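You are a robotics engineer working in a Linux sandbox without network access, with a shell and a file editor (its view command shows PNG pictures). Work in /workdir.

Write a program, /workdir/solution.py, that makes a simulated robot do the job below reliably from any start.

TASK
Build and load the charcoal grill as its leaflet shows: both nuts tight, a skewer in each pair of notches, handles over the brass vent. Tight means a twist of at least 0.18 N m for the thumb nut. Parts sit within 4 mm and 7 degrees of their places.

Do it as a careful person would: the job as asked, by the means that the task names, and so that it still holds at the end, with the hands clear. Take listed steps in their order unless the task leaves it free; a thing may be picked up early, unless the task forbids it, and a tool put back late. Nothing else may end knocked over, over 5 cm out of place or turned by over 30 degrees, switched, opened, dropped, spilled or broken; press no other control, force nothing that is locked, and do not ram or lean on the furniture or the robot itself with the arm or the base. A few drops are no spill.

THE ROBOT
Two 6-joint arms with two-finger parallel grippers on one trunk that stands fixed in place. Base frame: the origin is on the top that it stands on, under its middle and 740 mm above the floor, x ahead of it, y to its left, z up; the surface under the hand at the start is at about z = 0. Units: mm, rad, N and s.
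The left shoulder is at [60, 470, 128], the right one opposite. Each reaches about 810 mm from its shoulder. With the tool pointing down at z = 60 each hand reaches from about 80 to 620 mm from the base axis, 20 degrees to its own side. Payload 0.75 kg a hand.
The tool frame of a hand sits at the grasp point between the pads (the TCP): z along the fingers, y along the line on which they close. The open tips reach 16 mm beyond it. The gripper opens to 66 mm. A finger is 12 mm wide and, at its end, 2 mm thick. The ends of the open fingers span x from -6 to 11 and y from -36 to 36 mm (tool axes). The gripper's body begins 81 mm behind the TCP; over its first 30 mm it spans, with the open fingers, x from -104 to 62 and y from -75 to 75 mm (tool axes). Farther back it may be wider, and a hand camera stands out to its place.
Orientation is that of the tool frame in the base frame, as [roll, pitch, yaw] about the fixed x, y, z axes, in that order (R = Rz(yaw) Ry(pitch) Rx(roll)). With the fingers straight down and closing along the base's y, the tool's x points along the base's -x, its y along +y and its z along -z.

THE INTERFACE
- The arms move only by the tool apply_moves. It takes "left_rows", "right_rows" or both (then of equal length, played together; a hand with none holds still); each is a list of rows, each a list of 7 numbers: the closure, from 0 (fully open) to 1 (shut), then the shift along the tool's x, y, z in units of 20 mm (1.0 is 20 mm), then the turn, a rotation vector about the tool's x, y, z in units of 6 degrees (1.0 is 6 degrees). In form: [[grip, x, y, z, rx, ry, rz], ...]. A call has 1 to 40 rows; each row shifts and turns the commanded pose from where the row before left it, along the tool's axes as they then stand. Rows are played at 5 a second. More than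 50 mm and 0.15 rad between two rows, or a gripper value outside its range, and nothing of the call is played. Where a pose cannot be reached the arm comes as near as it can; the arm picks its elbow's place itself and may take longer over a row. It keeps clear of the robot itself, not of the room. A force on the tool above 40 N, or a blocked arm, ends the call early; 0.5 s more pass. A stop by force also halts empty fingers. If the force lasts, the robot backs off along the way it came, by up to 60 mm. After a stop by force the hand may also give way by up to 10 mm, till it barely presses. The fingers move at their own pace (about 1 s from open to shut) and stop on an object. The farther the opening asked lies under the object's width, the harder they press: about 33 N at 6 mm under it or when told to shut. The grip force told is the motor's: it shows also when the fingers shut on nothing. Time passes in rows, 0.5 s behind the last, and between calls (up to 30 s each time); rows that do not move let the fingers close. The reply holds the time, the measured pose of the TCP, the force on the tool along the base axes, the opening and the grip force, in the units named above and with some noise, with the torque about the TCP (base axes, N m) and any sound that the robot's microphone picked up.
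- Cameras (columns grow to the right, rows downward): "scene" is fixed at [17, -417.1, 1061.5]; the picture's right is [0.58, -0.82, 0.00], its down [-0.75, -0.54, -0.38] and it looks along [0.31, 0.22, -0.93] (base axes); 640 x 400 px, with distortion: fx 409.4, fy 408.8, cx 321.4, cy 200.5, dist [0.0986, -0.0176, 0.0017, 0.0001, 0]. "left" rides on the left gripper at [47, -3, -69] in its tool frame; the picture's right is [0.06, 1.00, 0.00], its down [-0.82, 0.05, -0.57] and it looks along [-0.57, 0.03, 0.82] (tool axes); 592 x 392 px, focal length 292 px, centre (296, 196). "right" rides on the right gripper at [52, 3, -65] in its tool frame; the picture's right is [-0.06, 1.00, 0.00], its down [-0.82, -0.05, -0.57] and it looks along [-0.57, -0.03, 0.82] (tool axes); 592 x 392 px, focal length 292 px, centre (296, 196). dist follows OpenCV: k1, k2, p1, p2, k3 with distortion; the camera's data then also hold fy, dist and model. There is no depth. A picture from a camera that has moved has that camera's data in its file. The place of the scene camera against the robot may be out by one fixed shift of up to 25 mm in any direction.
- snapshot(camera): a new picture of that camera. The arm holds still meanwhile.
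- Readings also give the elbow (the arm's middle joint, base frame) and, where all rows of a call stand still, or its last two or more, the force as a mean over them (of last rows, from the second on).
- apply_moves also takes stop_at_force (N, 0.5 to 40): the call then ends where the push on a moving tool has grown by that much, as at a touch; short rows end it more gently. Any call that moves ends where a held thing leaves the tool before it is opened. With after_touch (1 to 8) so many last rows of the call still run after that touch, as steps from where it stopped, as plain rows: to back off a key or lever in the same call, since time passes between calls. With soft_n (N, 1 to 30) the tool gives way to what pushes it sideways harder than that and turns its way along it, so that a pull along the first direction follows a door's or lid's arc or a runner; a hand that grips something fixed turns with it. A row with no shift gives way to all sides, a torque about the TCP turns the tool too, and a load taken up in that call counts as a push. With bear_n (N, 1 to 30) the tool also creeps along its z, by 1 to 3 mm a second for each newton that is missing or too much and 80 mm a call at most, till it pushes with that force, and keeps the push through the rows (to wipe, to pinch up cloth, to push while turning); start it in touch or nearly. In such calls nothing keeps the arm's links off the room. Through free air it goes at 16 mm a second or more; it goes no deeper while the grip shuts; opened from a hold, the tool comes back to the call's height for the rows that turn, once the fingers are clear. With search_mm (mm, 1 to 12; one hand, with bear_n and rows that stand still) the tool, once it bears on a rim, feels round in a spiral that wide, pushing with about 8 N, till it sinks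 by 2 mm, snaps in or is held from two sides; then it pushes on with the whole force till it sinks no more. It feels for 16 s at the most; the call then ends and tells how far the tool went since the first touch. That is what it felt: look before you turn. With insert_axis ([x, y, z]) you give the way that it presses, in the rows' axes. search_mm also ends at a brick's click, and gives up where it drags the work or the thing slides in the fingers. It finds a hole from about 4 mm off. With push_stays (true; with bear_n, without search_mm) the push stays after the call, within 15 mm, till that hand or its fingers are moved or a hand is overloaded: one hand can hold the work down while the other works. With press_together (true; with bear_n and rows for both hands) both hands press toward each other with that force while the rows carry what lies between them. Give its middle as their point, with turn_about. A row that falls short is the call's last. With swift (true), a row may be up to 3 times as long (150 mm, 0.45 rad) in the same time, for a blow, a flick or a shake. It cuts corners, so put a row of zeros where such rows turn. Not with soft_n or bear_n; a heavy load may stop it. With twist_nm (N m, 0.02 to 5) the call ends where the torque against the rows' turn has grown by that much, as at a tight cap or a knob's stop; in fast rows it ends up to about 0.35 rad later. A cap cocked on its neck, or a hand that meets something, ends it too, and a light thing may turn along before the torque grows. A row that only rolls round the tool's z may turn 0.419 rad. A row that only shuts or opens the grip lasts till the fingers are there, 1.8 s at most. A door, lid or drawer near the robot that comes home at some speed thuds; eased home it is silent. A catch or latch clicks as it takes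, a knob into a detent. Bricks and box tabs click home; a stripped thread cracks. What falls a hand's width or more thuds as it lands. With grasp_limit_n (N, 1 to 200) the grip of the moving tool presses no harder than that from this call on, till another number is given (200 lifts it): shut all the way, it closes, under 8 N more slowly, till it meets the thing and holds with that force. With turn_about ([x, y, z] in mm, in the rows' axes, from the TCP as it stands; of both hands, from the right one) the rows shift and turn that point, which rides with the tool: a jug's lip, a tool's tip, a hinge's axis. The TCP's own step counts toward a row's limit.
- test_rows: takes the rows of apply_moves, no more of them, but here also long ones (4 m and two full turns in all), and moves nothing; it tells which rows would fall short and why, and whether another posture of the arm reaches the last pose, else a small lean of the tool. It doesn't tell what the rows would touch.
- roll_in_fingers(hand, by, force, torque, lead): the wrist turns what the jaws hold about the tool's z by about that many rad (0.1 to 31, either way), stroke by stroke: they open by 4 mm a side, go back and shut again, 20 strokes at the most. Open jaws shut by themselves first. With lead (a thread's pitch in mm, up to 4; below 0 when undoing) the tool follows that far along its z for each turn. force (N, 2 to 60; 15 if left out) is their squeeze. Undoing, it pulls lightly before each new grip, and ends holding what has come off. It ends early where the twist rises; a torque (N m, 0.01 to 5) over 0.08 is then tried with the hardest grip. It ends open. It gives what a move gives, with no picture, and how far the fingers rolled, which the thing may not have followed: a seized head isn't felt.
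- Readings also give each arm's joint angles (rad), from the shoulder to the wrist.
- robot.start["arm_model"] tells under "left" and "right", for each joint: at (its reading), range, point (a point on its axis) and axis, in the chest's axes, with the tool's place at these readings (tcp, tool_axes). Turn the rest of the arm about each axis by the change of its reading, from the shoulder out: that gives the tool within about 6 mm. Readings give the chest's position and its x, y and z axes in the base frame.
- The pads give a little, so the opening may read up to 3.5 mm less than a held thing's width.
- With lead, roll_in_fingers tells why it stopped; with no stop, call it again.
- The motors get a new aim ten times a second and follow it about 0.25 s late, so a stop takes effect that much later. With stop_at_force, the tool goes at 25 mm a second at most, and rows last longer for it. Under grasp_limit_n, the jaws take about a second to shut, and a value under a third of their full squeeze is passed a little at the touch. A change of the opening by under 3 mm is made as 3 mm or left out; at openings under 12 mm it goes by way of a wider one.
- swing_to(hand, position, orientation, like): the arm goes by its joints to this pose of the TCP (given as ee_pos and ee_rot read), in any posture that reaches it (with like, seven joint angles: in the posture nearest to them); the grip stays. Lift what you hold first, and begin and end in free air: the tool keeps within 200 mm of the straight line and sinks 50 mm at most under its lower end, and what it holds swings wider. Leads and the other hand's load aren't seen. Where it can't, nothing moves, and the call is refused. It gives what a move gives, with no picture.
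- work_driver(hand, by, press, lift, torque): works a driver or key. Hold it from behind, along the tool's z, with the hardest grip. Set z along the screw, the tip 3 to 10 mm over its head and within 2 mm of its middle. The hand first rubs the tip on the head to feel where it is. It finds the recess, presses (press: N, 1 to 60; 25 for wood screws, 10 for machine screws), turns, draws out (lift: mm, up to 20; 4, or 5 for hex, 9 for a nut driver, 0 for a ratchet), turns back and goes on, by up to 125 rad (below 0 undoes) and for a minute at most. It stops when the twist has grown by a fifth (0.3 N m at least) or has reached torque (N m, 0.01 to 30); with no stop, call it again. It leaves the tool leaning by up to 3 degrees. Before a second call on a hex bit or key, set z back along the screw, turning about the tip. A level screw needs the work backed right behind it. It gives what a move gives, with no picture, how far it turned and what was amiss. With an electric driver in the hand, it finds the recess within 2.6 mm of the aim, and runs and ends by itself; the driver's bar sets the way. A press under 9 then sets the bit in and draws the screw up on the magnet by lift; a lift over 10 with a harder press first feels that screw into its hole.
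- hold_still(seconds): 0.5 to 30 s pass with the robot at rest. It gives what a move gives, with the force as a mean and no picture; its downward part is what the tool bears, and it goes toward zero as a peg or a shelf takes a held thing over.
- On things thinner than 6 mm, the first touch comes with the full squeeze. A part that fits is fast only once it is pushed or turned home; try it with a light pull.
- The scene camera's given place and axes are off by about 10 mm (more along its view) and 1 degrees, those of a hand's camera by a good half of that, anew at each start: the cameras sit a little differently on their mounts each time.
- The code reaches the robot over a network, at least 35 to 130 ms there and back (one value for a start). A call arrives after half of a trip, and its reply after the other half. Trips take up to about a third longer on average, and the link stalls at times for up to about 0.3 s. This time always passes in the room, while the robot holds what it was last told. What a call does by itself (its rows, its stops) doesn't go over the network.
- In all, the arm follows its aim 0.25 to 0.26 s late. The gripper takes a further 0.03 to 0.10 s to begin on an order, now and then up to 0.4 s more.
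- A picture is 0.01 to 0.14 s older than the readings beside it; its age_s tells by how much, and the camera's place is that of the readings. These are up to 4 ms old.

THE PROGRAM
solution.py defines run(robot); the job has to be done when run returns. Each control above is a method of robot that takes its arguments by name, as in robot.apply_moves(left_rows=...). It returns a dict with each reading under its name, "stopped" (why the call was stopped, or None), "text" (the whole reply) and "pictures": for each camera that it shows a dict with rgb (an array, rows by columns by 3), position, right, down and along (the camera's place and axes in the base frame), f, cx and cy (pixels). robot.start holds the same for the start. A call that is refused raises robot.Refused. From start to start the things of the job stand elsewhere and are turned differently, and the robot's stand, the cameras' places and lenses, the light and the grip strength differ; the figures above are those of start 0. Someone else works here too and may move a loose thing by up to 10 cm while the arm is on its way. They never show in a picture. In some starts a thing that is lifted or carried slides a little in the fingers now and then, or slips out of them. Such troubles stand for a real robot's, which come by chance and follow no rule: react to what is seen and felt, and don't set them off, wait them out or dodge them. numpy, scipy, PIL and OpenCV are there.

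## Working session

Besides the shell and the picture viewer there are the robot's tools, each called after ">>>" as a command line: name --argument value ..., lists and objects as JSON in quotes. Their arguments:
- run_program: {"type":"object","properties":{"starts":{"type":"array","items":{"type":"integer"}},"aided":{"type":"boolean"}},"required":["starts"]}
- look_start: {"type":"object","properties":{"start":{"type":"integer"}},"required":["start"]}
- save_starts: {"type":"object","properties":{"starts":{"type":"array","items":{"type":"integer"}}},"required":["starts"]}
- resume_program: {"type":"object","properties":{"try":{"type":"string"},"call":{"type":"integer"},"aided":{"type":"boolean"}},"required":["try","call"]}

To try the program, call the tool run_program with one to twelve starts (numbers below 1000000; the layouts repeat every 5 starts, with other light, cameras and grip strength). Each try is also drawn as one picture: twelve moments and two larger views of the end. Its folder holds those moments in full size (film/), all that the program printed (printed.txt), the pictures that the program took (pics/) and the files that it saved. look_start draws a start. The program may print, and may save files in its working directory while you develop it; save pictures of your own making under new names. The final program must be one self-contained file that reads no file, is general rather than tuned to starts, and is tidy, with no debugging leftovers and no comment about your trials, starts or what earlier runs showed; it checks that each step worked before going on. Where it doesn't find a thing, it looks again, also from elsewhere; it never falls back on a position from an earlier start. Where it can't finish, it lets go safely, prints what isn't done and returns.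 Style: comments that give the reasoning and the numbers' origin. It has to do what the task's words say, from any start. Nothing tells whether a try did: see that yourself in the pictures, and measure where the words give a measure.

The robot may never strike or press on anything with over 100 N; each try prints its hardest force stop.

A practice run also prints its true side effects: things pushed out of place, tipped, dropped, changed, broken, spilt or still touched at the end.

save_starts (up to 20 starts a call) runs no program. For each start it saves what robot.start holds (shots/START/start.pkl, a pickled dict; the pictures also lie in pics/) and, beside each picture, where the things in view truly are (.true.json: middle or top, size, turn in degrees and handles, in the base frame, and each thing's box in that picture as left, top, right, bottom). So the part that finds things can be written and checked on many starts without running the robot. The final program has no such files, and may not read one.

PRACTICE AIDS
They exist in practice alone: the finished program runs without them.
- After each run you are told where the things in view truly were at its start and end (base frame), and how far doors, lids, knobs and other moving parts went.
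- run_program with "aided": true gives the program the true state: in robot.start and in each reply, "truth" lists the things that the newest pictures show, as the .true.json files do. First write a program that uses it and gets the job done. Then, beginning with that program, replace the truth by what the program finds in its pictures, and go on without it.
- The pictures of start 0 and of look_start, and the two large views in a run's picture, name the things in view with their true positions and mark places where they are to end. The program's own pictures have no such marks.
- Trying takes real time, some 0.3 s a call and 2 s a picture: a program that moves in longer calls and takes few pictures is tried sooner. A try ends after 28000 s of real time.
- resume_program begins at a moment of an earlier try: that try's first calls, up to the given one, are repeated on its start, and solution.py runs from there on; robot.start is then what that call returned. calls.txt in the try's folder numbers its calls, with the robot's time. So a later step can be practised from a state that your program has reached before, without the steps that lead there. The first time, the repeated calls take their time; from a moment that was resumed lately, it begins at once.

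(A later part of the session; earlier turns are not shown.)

View /workdir/v/a.png

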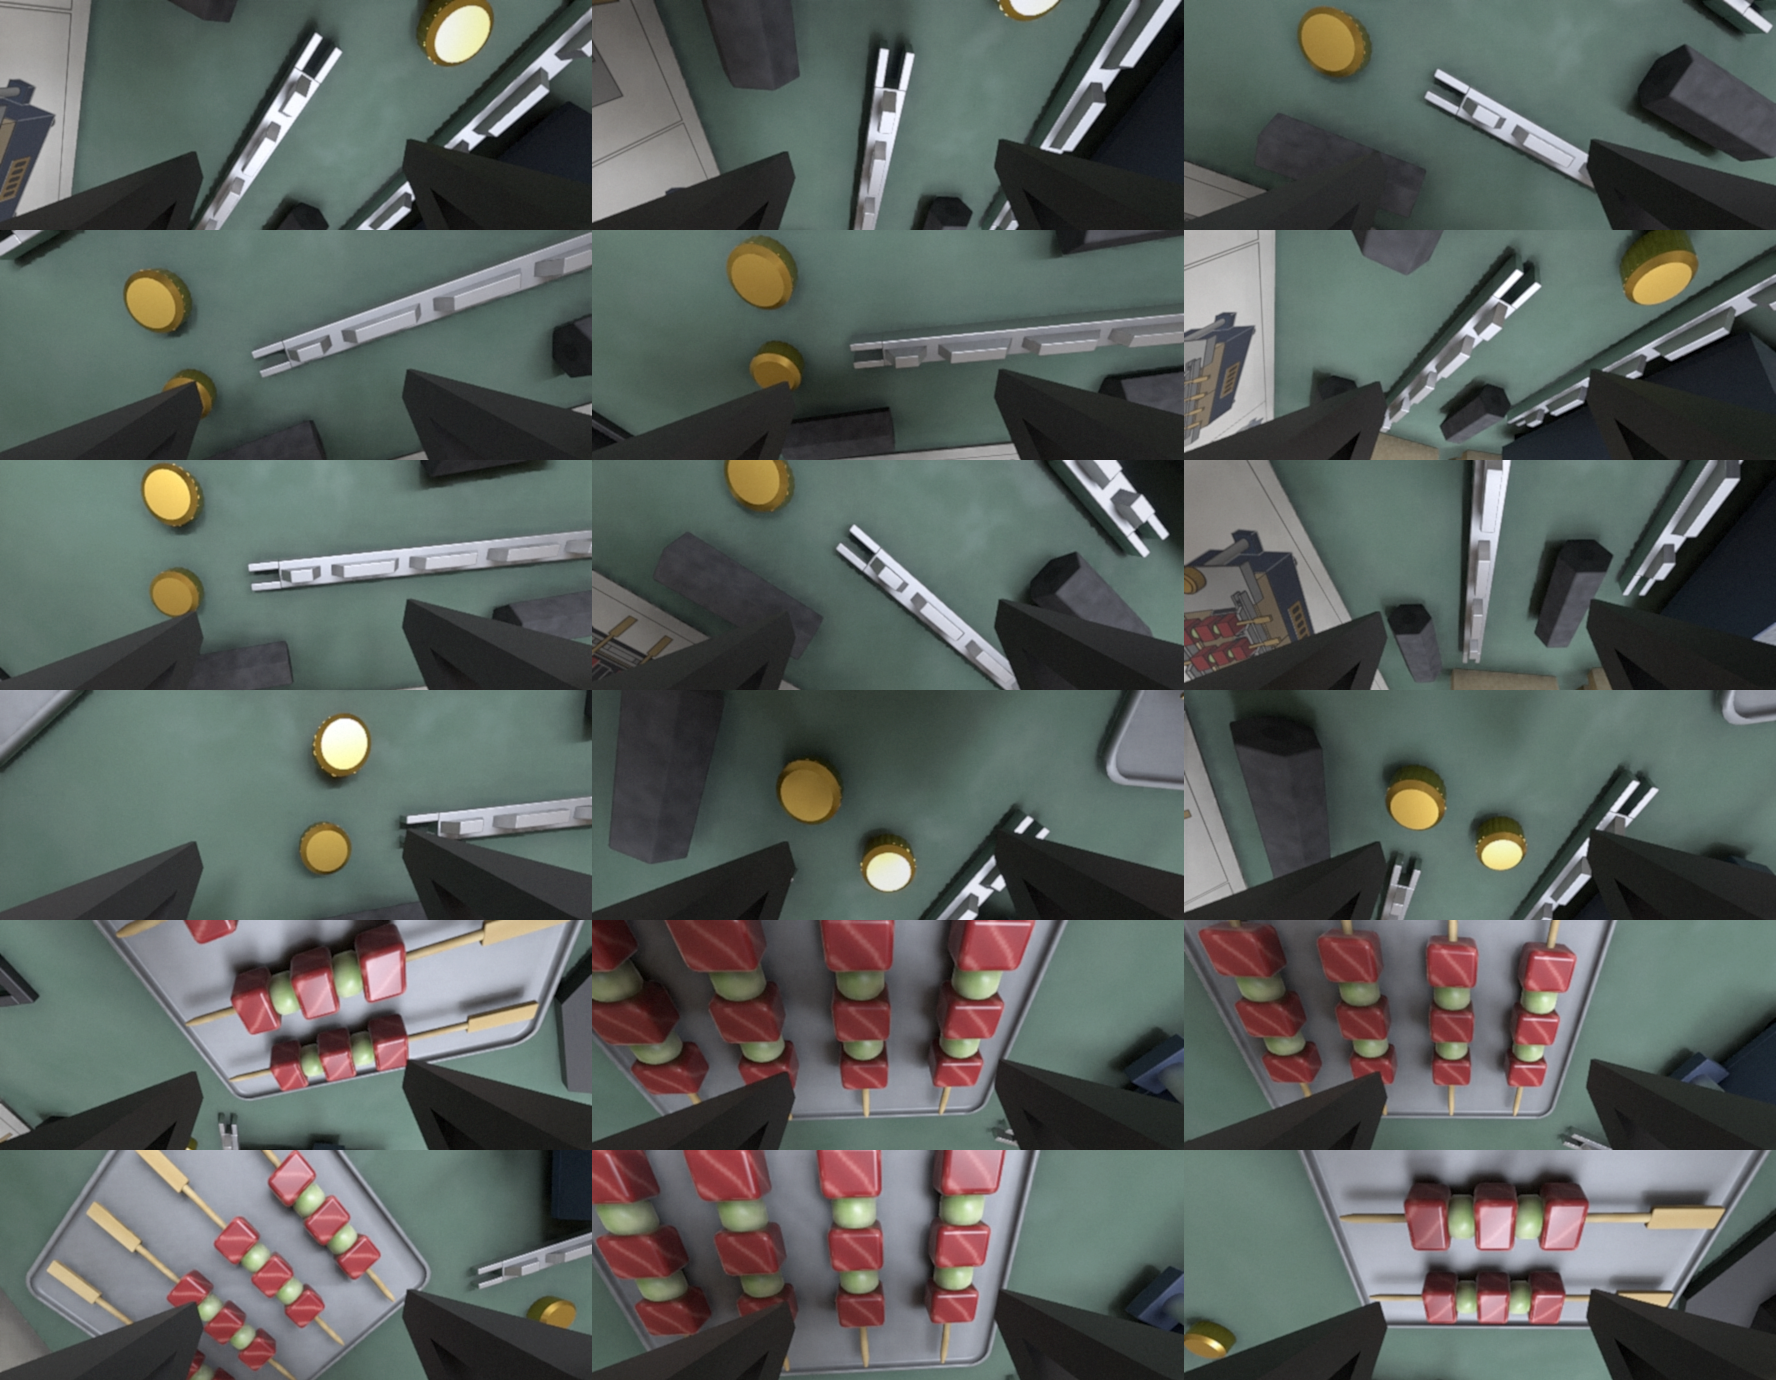

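```bash
cd /workdir && ls -la . dev runs && cat dev/kin.py dev/base.py dev/geo.py
```

```text
.:
total 36
drwxr-xr-x  8 agent agent 4096 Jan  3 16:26 .
drwxr-xr-x 22 root  root  4096 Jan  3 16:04 ..
drwxr-xr-x  3 agent agent 4096 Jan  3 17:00 dev
drwxr-xr-x  2 agent agent 4096 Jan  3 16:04 pics
drwxr-xr-x 10 agent agent 4096 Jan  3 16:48 runs
drwxr-xr-x 22 agent agent 4096 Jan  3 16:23 shots
-rw-r--r--  1 agent agent 2263 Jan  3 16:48 solution.py
drwxr-xr-x  3 agent agent 4096 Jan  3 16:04 start0
drwxr-xr-x  2 agent agent 4096 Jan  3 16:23 v

dev:
total 784
drwxr-xr-x 3 agent agent   4096 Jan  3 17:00 .
drwxr-xr-x 8 agent agent   4096 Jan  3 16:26 ..
drwxr-xr-x 2 agent agent   4096 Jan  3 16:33 __pycache__
-rw-r--r-- 1 agent agent   2579 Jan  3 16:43 armfit.py
-rw-r--r-- 1 agent agent   4016 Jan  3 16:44 ba.py
-rw-r--r-- 1 agent agent 122949 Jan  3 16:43 ba1.pkl
-rw-r--r-- 1 agent agent 122994 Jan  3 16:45 ba2.pkl
-rw-r--r-- 1 agent agent   1287 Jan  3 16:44 ba2.py
-rw-r--r-- 1 agent agent   1311 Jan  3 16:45 ba3.py
-rw-r--r-- 1 agent agent   1719 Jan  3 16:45 ba4.py
-rw-r--r-- 1 agent agent   2650 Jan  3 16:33 base.py
-rw-r--r-- 1 agent agent    335 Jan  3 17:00 c2.py
-rw-r--r-- 1 agent agent    216 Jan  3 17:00 c3.py
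-rw-r--r-- 1 agent agent 464762 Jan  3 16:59 cal5.pkl
-rw-r--r-- 1 agent agent   1912 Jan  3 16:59 close.py
-rw-r--r-- 1 agent agent    892 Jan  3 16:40 data.py
-rw-r--r-- 1 agent agent   6771 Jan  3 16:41 geo.py
-rw-r--r-- 1 agent agent   1134 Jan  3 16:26 kin.py
-rw-r--r-- 1 agent agent   1018 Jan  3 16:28 mont.py
-rw-r--r-- 1 agent agent   1875 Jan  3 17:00 sect.py
-rw-r--r-- 1 agent agent   3117 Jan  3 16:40 sfm.py
-rw-r--r-- 1 agent agent   2362 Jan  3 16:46 tomo.py

runs:
total 40
drwxr-xr-x 10 agent agent 4096 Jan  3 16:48 .
drwxr-xr-x  8 agent agent 4096 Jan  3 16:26 ..
drwxr-xr-x  3 agent agent 4096 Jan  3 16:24 002_start3
drwxr-xr-x  4 agent agent 4096 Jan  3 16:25 003_start0
drwxr-xr-x  4 agent agent 4096 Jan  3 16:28 004_start0
drwxr-xr-x  4 agent agent 4096 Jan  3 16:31 005_start5
drwxr-xr-x  4 agent agent 4096 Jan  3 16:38 006_start10
drwxr-xr-x  4 agent agent 4096 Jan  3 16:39 006_start15
drwxr-xr-x  4 agent agent 4096 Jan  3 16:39 006_start5
drwxr-xr-x  4 agent agent 4096 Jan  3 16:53 007_start5
import numpy as np
from scipy.spatial.transform import Rotation as Ro
def Rm(e): return Ro.from_euler('xyz',e).as_matrix()
def rot(axis,a): 
    return Ro.from_rotvec(np.array(axis,float)*a).as_matrix()
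def Rx(a): return rot([1,0,0],a)
def Ry(a): return rot([0,1,0],a)
def Rz(a): return rot([0,0,1],a)
DOWN=np.diag([-1.,1,-1])
SH={'left':np.array([60,470,128.]),'right':np.array([60,-470,128.])}
SG={'left':-1,'right':1}
L3=200.
def fk(h,q):
    s=SG[h]
    R=Rz(s*q[0])@Ry(q[1]); e=SH[h]+R@np.array([60,0,300.])
    R=R@Ry(q[3]); w=e+R@np.array([0,0,300.])
    R=R@Rz(s*q[4])@Ry(q[5])@Rz(s*q[6])
    return w+R[:,2]*L3,R,e,w
def ik(h,p,R):
    s=SG[h]; w=p-R[:,2]*L3-SH[h]
    q0=np.arctan2(w[1],w[0]); r=np.hypot(w[0],w[1]); d=np.hypot(r,w[2]); a=np.hypot(60,300); b=300.
    if d>a+b: return None
    off=np.arctan2(60,300)
    up=np.arctan2(r,w[2])-np.arccos((a*a+d*d-b*b)/(2*a*d))
    el=np.pi-np.arccos((a*a+b*b-d*d)/(2*a*b))
    q1=up-off;q3=el+off
    M=(Rz(q0)@Ry(q1+q3)).T@R
    q5=np.arccos(np.clip(M[2,2],-1,1)); q4=np.arctan2(M[1,2],M[0,2]); q6=np.arctan2(M[2,1],-M[2,0])
    return np.array([s*q0,q1,0,q3,s*q4,q5,s*q6])
import numpy as np, pickle
from kin import *
np.set_printoptions(precision=2,suppress=True,linewidth=200)
def ori(yaw=0,pitch=0):
    return Rz(np.radians(yaw))@Ry(-np.radians(pitch))@DOWN
class Arm:
    def __init__(s,robot,h):
        s.r=robot;s.h=h;s.p=np.array(robot.start[h+'_ee_pos']);s.R=Rm(robot.start[h+'_ee_rot']);s.g=0
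    def go(s,p,R=None,step=30,still=2,quiet=False,**kw):
        p=np.array(p,float)
        if R is None: R=s.R
        if ik(s.h,p,R) is None: print('unreachable',s.h,p); return None
        rv=Ro.from_matrix(s.R.T@R).as_rotvec()
        n=int(max(1,np.ceil(np.linalg.norm(p-s.p)/step),np.ceil(np.linalg.norm(rv)/0.12)))
        rows=[];Rc=s.R
        for i in range(n):
            rows.append([s.g,*(Rc.T@(p-s.p)/n/20),*(rv/n/np.radians(6))]); Rc=Rc@Ro.from_rotvec(rv/n).as_matrix()
        rows+= [[s.g,0,0,0,0,0,0]]*still
        while rows:
            o=s.r.apply_moves(**{s.h+'_rows':rows[:40]},**kw); rows=rows[40:]
        s.p=p;s.R=R
        if o['stopped']: s.p=np.array(o[s.h+'_ee_pos']);s.R=Rm(o[s.h+'_ee_rot']);print('STOP',o['stopped'])
        o['cmd']=(s.h,s.p.copy(),s.R.copy())
        extra=[l for l in o['text'].split('\n') if not l.startswith(('left','right','chest','time'))]
        if not quiet: print(s.h,'cmd',p.round(1),'err',np.array(o[s.h+'_ee_pos'])-p,np.degrees(Ro.from_matrix(Rm(o[s.h+'_ee_rot'])@R.T).as_rotvec()),o[s.h+'_ft_force'],o['stopped'],o['time_s'],extra)
        return o

class Log:
    """wraps the robot and stores every call"""
    def __init__(s,robot):
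        s.r=robot;s.start=robot.start;s.Refused=robot.Refused;s.log=[('start',{},robot.start)]
    def __getattr__(s,n):
        f=getattr(s.r,n)
        def g(**kw):
            o=f(**kw); s.log.append((n,kw,o)); return o
        return g
    def save(s): pickle.dump(s.log,open('log.pkl','wb'))
def lookat(A,P,yaw,pitch,dist,ray=(-0.3,0,0.954)):
    R=ori(yaw,pitch); d=R@np.array(ray)
    return np.array(P,float)-d*dist-R@np.array([47,0,-69]),R

def safe(h,p,R):
    q=ik(h,p,R)
    if q is None: return False
    w=p-R[:,2]*200
    if np.linalg.norm(w-SH[h])>592 or abs(q[4])>2.5 or abs(q[6])>2.9 or q[5]>2.1 or q[5]<0.3: return False
    if h=='right':
        if (300*np.sin(-q[1])+10)*np.sin(q[0])+50*abs(np.cos(q[0]))>72 or w[1]<-510: return False
    return True
def safepath(A,p,R):
    rv=Ro.from_matrix(A.R.T@R).as_rotvec(); q0=None
    for t in np.linspace(0.0,1,21)[1:]:
        pp=A.p+(p-A.p)*t;RR=A.R@Ro.from_rotvec(rv*t).as_matrix()
        if not safe(A.h,pp,RR): return False
        q=ik(A.h,pp,RR)
        if q0 is not None and np.abs(q-q0).max()>1: return False
        q0=q
    return True
import numpy as np, cv2
from scipy.spatial import ConvexHull
from scipy.spatial.transform import Rotation as Ro
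def pose(p=(0,0,0),R=None):
    T=np.eye(4);T[:3,3]=p
    if R is not None:T[:3,:3]=R
    return T
def inv(T):
    return pose(-T[:3,:3].T@T[:3,3],T[:3,:3].T)
def tf(T,P): return np.asarray(P,float)@T[:3,:3].T+T[:3,3]
def rv2m(v): return cv2.Rodrigues(np.asarray(v,float))[0]
def m2rv(R): return Ro.from_matrix(R).as_rotvec()
def flat(x,y,yaw,z=0): return pose((x,y,z),rv2m([0,0,yaw]))
def step(d): return pose(d[:3],rv2m(d[3:]))
def unstep(T): return np.r_[T[:3,3],m2rv(T[:3,:3])]
def box(x0,x1,y0,y1,z0,z1): return np.array([[x,y,z] for x in(x0,x1) for y in(y0,y1) for z in(z0,z1)],float)
def cyl(x,y,r,z0,z1,n=16,r1=None):
    a=np.arange(n)*2*np.pi/n
    return np.array([[x+rr*np.cos(t),y+rr*np.sin(t),z] for rr,z in((r,z0),(r if r1 is None else r1,z1)) for t in a])
class Shape:
    def __init__(s,solids,spacing=3.,rings=(),mute=()):
        s.solids=[np.asarray(v,float) for v in solids]; s.planes=[];s.spheres=[]
        S=[]
        for k,V in enumerate(s.solids):
            H=ConvexHull(V); E=H.equations
            s.planes.append(np.unique(E.round(5),axis=0))
            c=(V.min(0)+V.max(0))/2; s.spheres.append((c,np.linalg.norm(V-c,axis=1).max()))
            if k in mute: continue
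            o0=sum(len(x) for x in s.solids[:k])
            for a in range(len(E)):
                for j,b in enumerate(H.neighbors[a]):
                    cs=E[a,:3]@E[b,:3]
                    if b<a or cs>0.9999: continue
                    ia,ib=np.delete(H.simplices[a],j);p,q=V[ia],V[ib]; l=np.linalg.norm(q-p); n=max(1,int(round(l/spacing)))
                    for t in (np.arange(n)+.5)/n: S.append([*(p+(q-p)*t),*((q-p)/l),*E[a,:3],*E[b,:3],cs>0.8,k,len(S) if t<1/n else S[-1][14],o0+ia,o0+ib,t])
        S=np.array(S,float); keep=np.ones(len(S),bool)
        for k,E in enumerate(s.planes):
            ins=lambda P:((P@E[:,:3].T+E[:,3])<0.02).all(1)
            # an edge is false where another solid hides it or continues one of its faces flush
            other=S[:,13]!=k
            a=ins(S[:,:3]+.3*S[:,6:9]-.1*S[:,9:12]); b=ins(S[:,:3]+.3*S[:,9:12]-.1*S[:,6:9])
            keep&=~(other&(a|b))
        S=S[keep]
        for (x,y,z,r) in rings:
            n=12
            for t in np.arange(n)*2*np.pi/n: S=np.vstack([S,[x+r*np.cos(t),y+r*np.sin(t),z,-np.sin(t),np.cos(t),0,0,0,1,0,0,1,0,-1,1e5+len(S),0,0,0]])
        s.ab=S[:,15:17].astype(int);s.t=S[:,17:18]
        s.P,s.T,s.Na,s.Nb,s.smooth,s.solid,s.edge=S[:,:3],S[:,3:6],S[:,6:9],S[:,9:12],S[:,12]>0,S[:,13].astype(int),S[:,14].astype(int)
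    def hides(s,eye,P,margin=0.,slack=0.6):
        """points P (own frame) whose line of sight from eye passes through the shape"""
        D=P-eye; L=np.linalg.norm(D,axis=1); D=D/L[:,None]; out=np.zeros(len(P),bool)
        for E,(c,r) in zip(s.planes,s.spheres):
            t=D@(c-eye); i=np.nonzero(~out&((c-eye)@(c-eye)-t*t<(r+margin)**2)&(t-r<L))[0]
            if not len(i): continue
            den=D[i]@E[:,:3].T; num=-(E[:,:3]@eye+E[:,3]-margin)
            den=np.where(np.abs(den)<1e-9,1e-9,den); tt=num/den
            tin=np.where(den<0,tt,0).max(1); tout=np.where(den>0,tt,1e9).min(1)
            out[i]=(tin<tout-0.1)&(tin<L[i]-slack-3*max(margin,0))
        return out
class View:
    def __init__(s,pic,mask=None):
        s.rgb=pic['rgb'];s.f=pic['f'];s.c=np.array([pic['cx']-.5,pic['cy']-.5])
        U,_,Vt=np.linalg.svd(np.c_[pic['right'],pic['down'],pic['along']])
        s.read=pose(pic['position'],U@Vt); s.T=s.read.copy()
        s.img=cv2.GaussianBlur(np.sqrt(s.rgb.astype(np.float32)+6)*16,(0,0),.7)
        s.mask=np.zeros(s.rgb.shape[:2],bool) if mask is None else mask
    def px(s,Pc): return Pc[...,:2]/Pc[...,2:]*s.f+s.c
    def project(s,P): return s.px(tf(inv(s.T),P))
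    def ray(s,u,v): return s.T[:3,:3]@np.array([(u-s.c[0])/s.f,(v-s.c[1])/s.f,1])
    def at(s,u,v,z):
        r=s.ray(u,v); return s.T[:3,3]+r*(z-s.T[2,3])/r[2]
    def free(s,uv,border=3):
        h,w=s.mask.shape
        ok=(uv[:,0]>border)&(uv[:,0]<w-1-border)&(uv[:,1]>border)&(uv[:,1]<h-1-border)
        ok[ok]=~s.mask[uv[ok,1].round().astype(int),uv[ok,0].round().astype(int)]
        return ok
    def visible(s,shape,T,others=()):
        eye=tf(inv(T),s.T[:3,3]); D=shape.P-eye; D/=np.linalg.norm(D,axis=1)[:,None]
        a=(D*shape.Na).sum(1)<0;b=(D*shape.Nb).sum(1)<0
        Pc=tf(inv(s.T)@T,shape.P)
        i=np.nonzero(np.where(shape.smooth,a!=b,a|b)&(Pc[:,2]>30)&(np.abs((D*shape.T).sum(1))<.97))[0]
        i=i[s.free(s.px(Pc[i]))]
        i=i[~shape.hides(eye,shape.P[i],-.05)]
        for sh,To in others:
            if len(i): i=i[~sh.hides(tf(inv(To),s.T[:3,3]),tf(inv(To)@T,shape.P[i]),.3)]
        return i
    def normals(s,shape,T,i):
        M=inv(s.T)@T; Pc=tf(M,shape.P[i]); uv=s.px(Pc); t=s.px(Pc+shape.T[i]@M[:3,:3].T*.2)-uv
        t/=np.linalg.norm(t,axis=1)[:,None]+1e-9
        return Pc,uv,np.c_[-t[:,1],t[:,0]]
    def profiles(s,uv,n,r):
        """edge strength across each point, in steps of half a pixel"""
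        o=np.arange(-2*r-1,2*r+2)*.5; t=np.c_[n[:,1],-n[:,0]]; A=0
        for k in(-1.5,0,1.5):
            X=(uv[:,None]+o[None,:,None]*n[:,None]+k*t[:,None]).astype(np.float32)
            A=A+cv2.remap(s.img,X[...,0],X[...,1],cv2.INTER_LINEAR,borderMode=cv2.BORDER_REPLICATE)/3
        G=np.linalg.norm(A[:,2:]-A[:,:-2],axis=2)/np.sqrt(3)
        X=(uv[:,None]+o[None,1:-1,None]*n[:,None])
        return G*s.free(X.reshape(-1,2),1).reshape(G.shape)
    def jac(s,Pc,n):
        """normal shift in px per camera-frame shift of the point"""
        g=np.c_[n,-(n*Pc[:,:2]).sum(1)/Pc[:,2]]*(s.f/Pc[:,2])[:,None]
        return g
def peaks(G,r,k=3,floor=2.5):
    m=(G[:,1:-1]>=G[:,:-2])&(G[:,1:-1]>G[:,2:])&(G[:,1:-1]>floor)&(G[:,:-2]>0)&(G[:,2:]>0)
    den=G[:,:-2]-2*G[:,1:-1]+G[:,2:]
    off=(np.arange(1,G.shape[1]-1)+.5*(G[:,:-2]-G[:,2:])/np.minimum(den,-1e-6))*.5-r
    return np.where(m,off,99.),np.where(m,G[:,1:-1],0)
def draw(view,bodies,scale=2,gain=1.3):
    im=cv2.resize(np.clip(view.rgb*float(gain),0,255).astype(np.uint8),None,fx=scale,fy=scale,interpolation=cv2.INTER_CUBIC)
    for k,(sh,T) in enumerate(bodies):
        i=view.visible(sh,T,[b for j,b in enumerate(bodies) if j!=k])
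        for u in (view.project(tf(T,sh.P[i]))+.5)*scale-.5: cv2.circle(im,(int(u[0]*16),int(u[1]*16)),12,(255,0,255),-1,cv2.LINE_AA,4)
    return im
def save(im,f='/workdir/v/a.png'): cv2.imwrite(f,np.ascontiguousarray(im[...,::-1]))
def tile(ims,c=2):
    h=max(i.shape[0] for i in ims);w=max(i.shape[1] for i in ims)
    W=np.zeros((h*((len(ims)+c-1)//c),w*c,3),np.uint8)
    for k,i in enumerate(ims): W[k//c*h:k//c*h+i.shape[0],k%c*w:k%c*w+i.shape[1]]=i
    return W
```

```bash
cd /workdir && cat dev/data.py dev/sfm.py dev/ba.py dev/armfit.py dev/close.py dev/c2.py dev/mont.py; cat solution.py
```

```text
import sys; sys.path.insert(0,'/workdir/dev')
from geo import *
from kin import Rm,fk,ik,SH
import pickle
np.set_printoptions(precision=2,suppress=True,linewidth=200)
def load(run):
    log=pickle.load(open(f'/workdir/runs/{run}/log.pkl','rb')); out=[];last=None
    for i,(n,kw,o) in enumerate(log):
        if 'left_ee_pos' in o: last=o
        if n=='snapshot' and kw['camera']!='scene':
            h=kw['camera']; v=View(o['pictures'][h]); v.h=h;v.i=i;v.q=np.array(last[h+'_joint angles']);v.tool=pose(last[h+'_ee_pos'],Rm(last[h+'_ee_rot']));v.open=last[h+'_opening'];v.o=last
            out.append(v)
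    return out
def openmask(vs):
    A=np.percentile(np.array([v.rgb.max(2) for v in vs]),80,axis=0)
    m=(cv2.GaussianBlur(A,(0,0),1)<np.median(A[:100])*0.55).astype(np.uint8)
    m[:100]=0
    return cv2.dilate(cv2.morphologyEx(m,cv2.MORPH_CLOSE,np.ones((9,9))),np.ones((7,7)))>0
from data import *
from scipy.ndimage import maximum_filter1d,gaussian_filter1d
def brick(L,c=1.2):
    return Shape([np.vstack([box(-L/2+c,L/2-c,-9,9,0+c,78-c),box(-L/2,L/2,-9+c,9-c,c,78-c),box(-L/2+c,L/2-c,-9+c,9-c,0,78)])]) if c else Shape([box(-L/2,L/2,-9,9,0,78)])
CP=dict(L=110.,W=65.5,t=3.,H=58.,z0=6.,zf=10.,hl=87.,hw=42.,hz=25.,px=123.,pr=7.,pz=92.,sr=3.,sz=106.,ew=12.,e0=6.,e1=14.)
def case_solids(L,W,t,H,z0,zf,hl,hw,hz,px,pr,pz,sr,sz,ew,e0,e1):
    S=[box(-L,L,-W,W,z0,zf),box(-L,L,-W,-W+t,z0,H),box(-L,L,W-t,W,z0,H),box(-L,-L+t,-W,W,z0,H),box(L-t,L,-W,W,z0,H),box(-hl,hl,-hw,hw,zf,hz)]
    for s in(-1,1): S+=[cyl(s*px,0,pr,e1,pz),cyl(s*px,0,sr,pz,sz),box(s*L,s*136,-ew,ew,e0,e1)]
    return S
def gather(v,bodies,r):
    out=[]
    for k,(sh,T) in enumerate(bodies):
        i=v.visible(sh,T,[b for j,b in enumerate(bodies) if j!=k])
        if not len(i): continue
        Pc,uv,n=v.normals(sh,T,i); G=v.profiles(uv,n,r); g=v.jac(Pc,n)
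        out.append((k,i,Pc,g,G,n))
    return out
def localise(v,bodies,coarse=True):
    if coarse:
      for r,st,sg in((34,2.,2.),(8,.7,1.)):
        o=gather(v,bodies,r)
        if not o: return 0
        Pc=np.vstack([a[2] for a in o]);g=np.vstack([a[3] for a in o]);G=np.vstack([a[4] for a in o])
        S=gaussian_filter1d(maximum_filter1d(np.minimum(G,14)/14,int(sg*3),axis=1),sg*1.5,axis=1)
        J=np.cross(Pc,g)[::2];S=S[::2]
        a=np.arange(-r*.8,r*.8+.1,st)/v.f; b=np.linspace(-1,1,11)*r/400
        D=np.array(np.meshgrid(a,a,b)).reshape(3,-1)
        idx=np.clip((J@D*2+2*r).round().astype(int),0,4*r)
        sc=np.take_along_axis(S,idx,1).sum(0); d=D[:,sc.argmax()]
        v.T=v.T@inv(step(np.r_[0,0,0,d]))
    for r,c in((7,3),(5,1.5),(3,.8),(3,.6)):
        o=gather(v,bodies,r)
        if not o: return 0
        Pc=np.vstack([a[2] for a in o]);g=np.vstack([a[3] for a in o]);G=np.vstack([a[4] for a in o])
        J=np.c_[g,np.cross(Pc,g)];off,st=peaks(G,r);d=np.zeros(6)
        for it in range(6):
            e=off-(J@d)[:,None]; w=np.minimum(st,15)/15/(1+(e/c)**2)**2; j=w.argmax(1);a=np.arange(len(j));w=w[a,j];y=off[a,j]
            H=J.T@(J*w[:,None])+np.diag([.05]*3+[100]*3); d=np.linalg.solve(H,J.T@(w*y))
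        v.T=v.T@inv(step(d))
    v.H=H;v.n=len(w);v.sc=(w>.15).mean()
    return v.sc
TR={'case':(248,-140,-90),'b0':(273,31,4),'b1':(275,89,-18),'b2':(412,37,-14),'b3':(407,101,-6),'s0':(211,144,6),'s1':(367,154,-2)}
def world(cp=CP,tr=TR):
    B=[]
    for k,(x,y,a) in tr.items():
        sh=Shape(case_solids(**cp),4) if k=='case' else brick(106 if k[0]=='b' else 86,0)
        B.append((sh,flat(x,y,np.radians(a))))
    return B
def loadall(run):
    vs=load(run)
    out=[]
    for h in('right','left'):
        R=[v for v in vs if v.h==h][:40];m=openmask(R)
        for v in R: v.mask=m
        out+=R
    return out
if __name__=='__main__':
    vs=loadall('006_start5');B=world()
    for v in vs:
        localise(v,B)
    for v in vs[::4]: print(v.h,v.i,round(v.sc,2),v.n,v.T[:3,3]-v.read[:3,3],np.degrees(m2rv(v.T[:3,:3]@v.read[:3,:3].T)))
    save(tile([draw(v,B,1.6) for v in (vs[0],vs[3],vs[8],vs[45])],2))
from sfm import *
class Par:
    def __init__(s,fn,par,free,spacing=3.,mute=()):
        s.fn,s.par,s.free,s.spacing,s.mute=fn,dict(par),list(free),spacing,mute; s.build()
    def build(s):
        s.shape=sh=Shape(s.fn(**s.par),s.spacing,mute=s.mute); V=np.vstack(s.fn(**s.par)); s.dP=[]
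        for k in s.free:
            d=(np.vstack(s.fn(**{**s.par,k:s.par[k]+.01}))-V)/.01
            s.dP.append(d[sh.ab[:,0]]*(1-sh.t)+d[sh.ab[:,1]]*sh.t)
        s.dP=np.array(s.dP).reshape(len(s.free),len(sh.P),3)
def bundle(vs,items,sched,camfree=True,verbose=True,camprior=None):
    """items: [Par, T, prior weights(6), T0]"""
    pars=list({id(i[0]):i[0] for i in items}.values()); po={};n=6*len(items)
    for p in pars: po[id(p)]=n;n+=len(p.free)
    for r,c in sched:
        B=[(i[0].shape,i[1]) for i in items]; data=[]
        for v in vs:
            o=gather(v,B,r)
            if not o: data.append(None);continue
            Jc=[];Js=[];Gs=[]
            for k,i,Pc,g,G,nn in o:
                p,T=items[k][:2]; gb=g@(inv(v.T)@T)[:3,:3]; J=np.zeros((len(i),n))
                J[:,6*k:6*k+6]=np.c_[gb,np.cross(p.shape.P[i],gb)]
                if p.free: J[:,po[id(p)]:po[id(p)]+len(p.free)]=(p.dP[:,i]*gb).sum(2).T
                Js.append(J);Jc.append(np.c_[g,np.cross(Pc,g)]);Gs.append(G)
            data.append([np.vstack(Jc),np.vstack(Js),*peaks(np.vstack(Gs),r),np.zeros(6)])
        ds=np.zeros(n)
        for it in range(5):
            H=np.eye(n)*2.;b=np.zeros(n);keep=[];tot=[]
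            for k,i in enumerate(items):
                W=np.array(i[2],float);H[6*k:6*k+6,6*k:6*k+6]+=np.diag(W);b[6*k:6*k+6]+=W*unstep(inv(i[1])@i[3])
            for v,d in zip(vs,data):
                if d is None: keep.append(None);continue
                Jc,Js,off,st,dc=d
                e=off-(Jc@dc+Js@ds)[:,None]; w=np.minimum(st,15)/15/(1+(e/c)**2)**2; j=w.argmax(1);a=np.arange(len(j));w=w[a,j];y=off[a,j];tot.append(w.mean())
                A0=Jc.T@(Jc*w[:,None])+np.diag([.05]*3+[100]*3);A=A0+(0 if camprior is None else np.diag(camprior));C=Jc.T@(Js*w[:,None]);bc=Jc.T@(w*y)+(0 if camprior is None else camprior*unstep(inv(v.T0)@v.T));Ai=np.linalg.inv(A)
                H+=Js.T@(Js*w[:,None])-C.T@Ai@C;b+=Js.T@(w*y)-C.T@Ai@bc;keep.append((Ai,C,bc));v.H=A0;v.sc=(w>.15).mean();v.n=len(w)
            ds=np.linalg.solve(H,b)
            for d,k in zip(data,keep):
                if d is not None: d[4]=k[0]@(k[2]-k[1]@ds)
        for v,d in zip(vs,data):
            if d is not None: v.T=v.T@inv(step(d[4]))
        for k,i in enumerate(items): i[1]=i[1]@step(ds[6*k:6*k+6])
        for p in pars:
            for j,k in enumerate(p.free): p.par[k]+=ds[po[id(p)]+j]
            if p.free:p.build()
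        if verbose: print(r,c,round(np.mean(tot),3))
    sd=np.sqrt(np.diag(np.linalg.inv(H)))
    for p in pars:
        if p.free: print({k:(round(float(p.par[k]),2),round(float(sd[po[id(p)]+j]),2)) for j,k in enumerate(p.free)})
def yaw(T): return np.degrees(np.arctan2(T[1,0],T[0,0]))
if __name__=='__main__':
    runs=['006_start5','006_start10','006_start15']
    vs=sum([loadall(r) for r in runs],[])
    CP.update(L=109,H=60,hl=87.5,hw=43,hz=24)
    B=world()
    for v in vs: localise(v,B)
    case=Par(case_solids,CP,[k for k in CP if k not in('zf',)],4)
    bf=lambda l,w,h:[box(-l,l,-w,w,0,h)]
    lb=Par(bf,dict(l=53,w=9,h=78),[],4);sb=Par(bf,dict(l=43,w=9,h=78),[],4)
    items=[[case if k=='case' else lb if k[0]=='b' else sb,T,[3e2,3e2,1e7,1e10,1e10,1e6],T.copy()] for k,(s,T) in zip(TR,B)]
    bundle(vs,items,[(7,3),(5,2),(4,1.5)])
    B=[(i[0].shape,i[1]) for i in items]
    for v in vs: v.T=v.read.copy();localise(v,B)
    bundle(vs,items,[(4,1.5),(3,1),(3,.7),(3,.6)])
    for i in items: print(i[1][:3,3],yaw(i[1]))
    pickle.dump(dict(T=[v.T for v in vs],H=[v.H for v in vs],sc=[v.sc for v in vs],cp=case.par,bodies=[i[1] for i in items]),open('ba1.pkl','wb'))
    B=[(i[0].shape,i[1]) for i in items]
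    save(tile([draw(v,B,1.6) for v in (vs[3],vs[8],vs[14],vs[29])],2))
from ba import *
from kin import *
from scipy.optimize import least_squares
J6=[0,1,3,4,5,6]
def FK(h,q):
    p,R,_,_=fk(h,q);return pose(p,R)
def grav(h,q):
    p,R,e,w=fk(h,q); s=SG[h]
    Rw=Rz(s*q[0]);ay=Rw[:,1];Rf=Rw@Ry(q[1]+q[3]);a4=Rf[:,2]*s;a5=(Rf@Rz(s*q[4]))[:,1];a6=R[:,2]*s
    ms=[(SH[h]+(e-SH[h])*.68,.79,1),(e+(w-e)*.4,.33,2),(e+(w-e)*.8,.41,3),(w+R[:,2]*45,.12,4),(w+R[:,2]*90-R[:,0]*20,.62,5)]
    out=np.zeros(6)
    for j,(a,o) in enumerate([(np.array([0,0,1.]),SH[h]),(ay,SH[h]),(ay,e),(a4,e),(a5,w),(a6,w)]):
        out[j]=sum(np.cross(c-o,[0,0,-9.81*m])@a for c,m,l in ms if l>=j)/1000
    return out
def prep(vs):
    for v in vs:
        v.qq=ik(v.h,v.tool[:3,3],v.tool[:3,:3]); v.g=grav(v.h,v.qq); v.X=inv(v.tool)@v.read
        h,p,R=v.o['cmd'];v.e=(v.qq-ik(h,p,R))[J6]
    for h in('left','right'):
        X=np.mean([unstep(v.X) for v in vs if v.h==h],0)
        for v in vs:
            if v.h==h:v.Xm=step(X)
def model(x,v,kind):
    k=0;q=v.qq.copy();T=None
    def take(n):
        nonlocal k;k+=n;return x[k-n:k]
    if 'q' in kind:q[J6]+=take(6)*.01
    if 'g' in kind:q[J6[1:]]+=take(5)*v.g[1:]*.01
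    if 'b' in kind:q[J6]+=take(6)*np.tanh(v.g/.02)*.01
    if 'e' in kind:q[J6]+=take(6)*v.e
    if 'k' in kind:q[J6]+=take(6)*q[J6]*.01
    if 'h' in kind:q[J6]+=(take(6)*np.sin(q[J6])+take(6)*np.cos(q[J6]))*.01
    T=FK(v.h,q)
    if 'r' in kind:T[:3,:3]=rv2m(take(3)*.01)@T[:3,:3];T[:3,3]+=take(3)
    if 'B' in kind:T=pose(SH[v.h])@step(take(6)*[1,1,1,.01,.01,.01])@pose(-SH[v.h])@T
    return T@v.Xm@step(take(6)*[1,1,1,.01,.01,.01]),k
def fit(vs,kind):
    n=model(np.zeros(99),vs[0],kind)[1]
    Ls=[np.linalg.cholesky(np.linalg.inv(np.linalg.inv(v.H)*9+np.diag([.2**2]*3+[.001**2]*3))).T for v in vs]
    def res(x,raw=False):
        E=[unstep(inv(model(x,v,kind)[0])@v.T) for v in vs]
        if raw: return np.array(E)
        E=[L@e for L,e in zip(Ls,E)]
        return np.r_[np.concatenate([e*np.sqrt(np.log1p(e@e/25)*25/(e@e)) for e in E]),x*.1]
    r=least_squares(res,np.zeros(n),max_nfev=25)
    return r.x,res(r.x,True),r.cost
if __name__=='__main__':
    runs=['006_start5','006_start10','006_start15']
    D=pickle.load(open(sys.argv[1],'rb'));k=0
    for r in runs:
        vs=loadall(r);prep(vs)
        for v in vs: v.T,v.H,v.sc=D['T'][k],D['H'][k],D['sc'][k];k+=1
        for h in('right','left'):
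            V=[v for v in vs if v.h==h and v.sc>.6]
            for kind in sys.argv[2:]:
                x,E,c=fit(V,kind);m=np.median(np.abs(E),0)
                print(r,h,len(V),kind,round(c),m[:3],np.degrees(m[3:]),x)
from armfit import *
import os
def cams(run,cal):
    vs=load(run);prep(vs)
    for v in vs: v.T=model(cal[v.h],v,'qB')[0]
    return vs
if not os.path.exists('cal5.pkl'):
    D=pickle.load(open('ba2.pkl','rb'));V=loadall('006_start5');prep(V)
    for k,v in enumerate(V): v.T,v.H,v.sc=D['T'][k],D['H'][k],D['sc'][k]
    pickle.dump(({h:fit([v for v in V if v.h==h],'qB')[0] for h in('left','right')},{v.h:v.mask for v in V}),open('cal5.pkl','wb'))
CAL,MASK=pickle.load(open('cal5.pkl','rb'))
vs=cams('007_start5',CAL)
for v in vs:v.mask=MASK[v.h]
def truetool(h,o):
    x=CAL[h];q=ik(h,np.array(o[h+'_ee_pos']),Rm(o[h+'_ee_rot']));q[J6]+=x[:6]*.01
    return pose(SH[h])@step(x[6:12]*[1,1,1,.01,.01,.01])@pose(-SH[h])@FK(h,q)
def grid(v,T,plane,a0,a1,b0,b1,c=0,s=4,gain=1.5,tick=10):
    """picture rectified on a plane of frame T"""
    ax={'xy':(0,1,2),'xz':(0,2,1),'yz':(1,2,0)}[plane]
    A,B=np.meshgrid(np.arange(a0,a1,1/s),np.arange(b1,b0,-1/s));P=np.zeros(A.shape+(3,));P[...,ax[0]]=A;P[...,ax[1]]=B;P[...,ax[2]]=c
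    uv=v.project(tf(T,P)).astype(np.float32)
    im=cv2.remap(np.clip((v.rgb/255.)**(1/gain)*255,0,255).astype(np.uint8),uv[...,0],uv[...,1],cv2.INTER_CUBIC)
    for x in np.arange(np.ceil(a0/tick)*tick,a1,tick):
        for y in np.arange(np.ceil(b0/tick)*tick,b1,tick): cv2.circle(im,(int((x-a0)*s),int((b1-y)*s)),1,(255,0,255),-1)
        if round(x/tick)%2==0:cv2.putText(im,str(int(x)),(int((x-a0)*s)-8,12),0,.4,(255,255,0))
    for y in np.arange(np.ceil(b0/tick)*tick,b1,tick): cv2.putText(im,str(int(y)),(0,int((b1-y)*s)+4),0,.4,(255,255,0))
    return im
if __name__=='__main__':
    ims=[]
    for k,pl,c in[(0,'xz',36),(13,'xz',0),(2,'yz',0),(15,'yz',0),(10,'yz',0),(23,'yz',0)]:
        v=vs[k];T=truetool('right',v.o);print(k,tf(inv(T),v.T[:3,3]))
        ims.append(grid(v,T,pl,-90,70,-130,30,c,4,2) if pl=='xz' else grid(v,T,pl,-80,80,-130,30,c,4,2))
    save(tile(ims,3))
from close import *
def g(v,gam=1.6): return np.clip((v.rgb/255.)**(1/gam)*255,0,255).astype(np.uint8)
def sel(a,b): return [v for v in vs if a<v.i<=b]
G=dict(rest=sel(57,107),nut=sel(107,126),grate=sel(126,169),skew=sel(169,206),clamp=sel(206,250))
if __name__=='__main__':
    save(tile([g(v,2.2)[:270] for v in G['grate'][:12]],3))
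import sys,glob
from PIL import Image, ImageDraw
def mont(files,out,cols=3,scale=1.0,rot=0,crop=None):
    ims=[]
    for f in files:
        im=Image.open(f).convert('RGB')
        if crop: im=im.crop(crop)
        if rot: im=im.rotate(rot)
        im=im.resize((int(im.width*scale),int(im.height*scale)),Image.LANCZOS)
        ImageDraw.Draw(im).text((3,3),f.split('/')[-1],fill=(255,255,0))
        ims.append(im)
    w=max(i.width for i in ims);h=max(i.height for i in ims)
    W=Image.new('RGB',(w*min(cols,len(ims)),h*((len(ims)+cols-1)//cols)))
    for k,im in enumerate(ims): W.paste(im,((k%cols)*w,(k//cols)*h))
    W.save(out)
if __name__=='__main__':
    import argparse
    a=argparse.ArgumentParser();a.add_argument('files',nargs='+');a.add_argument('-c',type=int,default=3);a.add_argument('-s',type=float,default=1);a.add_argument('-r',type=int,default=0);a.add_argument('-o',default='/workdir/v/a.png');a.add_argument('--crop',type=int,nargs=4)
    a=a.parse_args();mont(a.files,a.o,a.c,a.s,a.r,a.crop)
import sys; sys.path.insert(0,'/workdir/dev')
from base import *
def run(robot):
    robot=Log(robot)
    L=Arm(robot,'left');Rr=Arm(robot,'right')
    rng=np.random.default_rng(1)
    L.go([330,200,300],ori(),quiet=True)
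    Rr.go([330,-80,250],ori(),quiet=True)
    L.go([330,110,270],ori(-90,75),quiet=True)
    for g in (0,1):
        Rr.g=g
        for y in [0,45,90,135,180,135,90,45,0,-45,-90,-45,0]:
            Rr.go([330,-80,250],ori(y,0),quiet=True,still=3)
            robot.snapshot(camera='left')
    Rr.g=0
    L.go([300,250,280],ori(),quiet=True)
    H=np.array([[x,y,z] for x,y,z in [(11,36,16),(-6,36,16),(62,75,-81),(-104,75,-81),(62,75,-111),(-104,75,-111)] for y in(y,-y)],float)
    def clear(p,R):
        P=p+H@R.T
        if P[:,2].min()<45 or P[:,1].min()<-555: return False
        for x,y,z in P:
            if y>-330 and y<130 and x>510+z*.577: return False
            if 160<x<335 and -295<y<20 and z<130: return False
            if y>-10 and y<190 and z<100: return False
        return True
    def view(A,T,n,dist,yaws):
        k=0;tries=0
        while k<n and tries<20000:
            tries+=1
            R=ori(rng.uniform(*yaws),rng.uniform(-15,45));d=R@np.array([-0.3,0,0.954])
            p=np.array(T,float)-d*rng.uniform(*dist)-R@np.array([47,0,-69])
            up=np.array([*p[:2],max(170,p[2])]) if np.linalg.norm(p[:2]-A.p[:2])>90 else p
            if not(clear(p,R) and safe(A.h,p,R) and safepath(A,up,R)): continue
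            rv=Ro.from_matrix(A.R.T@R).as_rotvec()
            if not all(clear(A.p+(up-A.p)*t,A.R@Ro.from_rotvec(rv*t).as_matrix()) for t in np.linspace(.1,1,10)): continue
            A.go(up,R,quiet=True,still=0);A.go(p,R,quiet=True);robot.snapshot(camera=A.h);k+=1
        print(T,k,len(robot.log))
        A.go([*A.p[:2],170],quiet=True) if safepath(A,np.array([*A.p[:2],170]),A.R) else None
    Rr.go([400,-200,200],ori(),quiet=True)
    view(Rr,[432,-195,12],8,(125,160),(-60,130))
    view(Rr,[437,-125,12],8,(125,160),(-40,130))
    view(Rr,[405,-275,8],6,(125,150),(-60,130))
    view(Rr,[491,-469,10],14,(130,190),(-80,100))
    view(Rr,[285,-420,15],12,(130,190),(-120,120))
    Rr.go([330,-380,200],ori(),quiet=True)
    view(L,[425,244,14],14,(130,180),(-170,100))
    robot.save()
```

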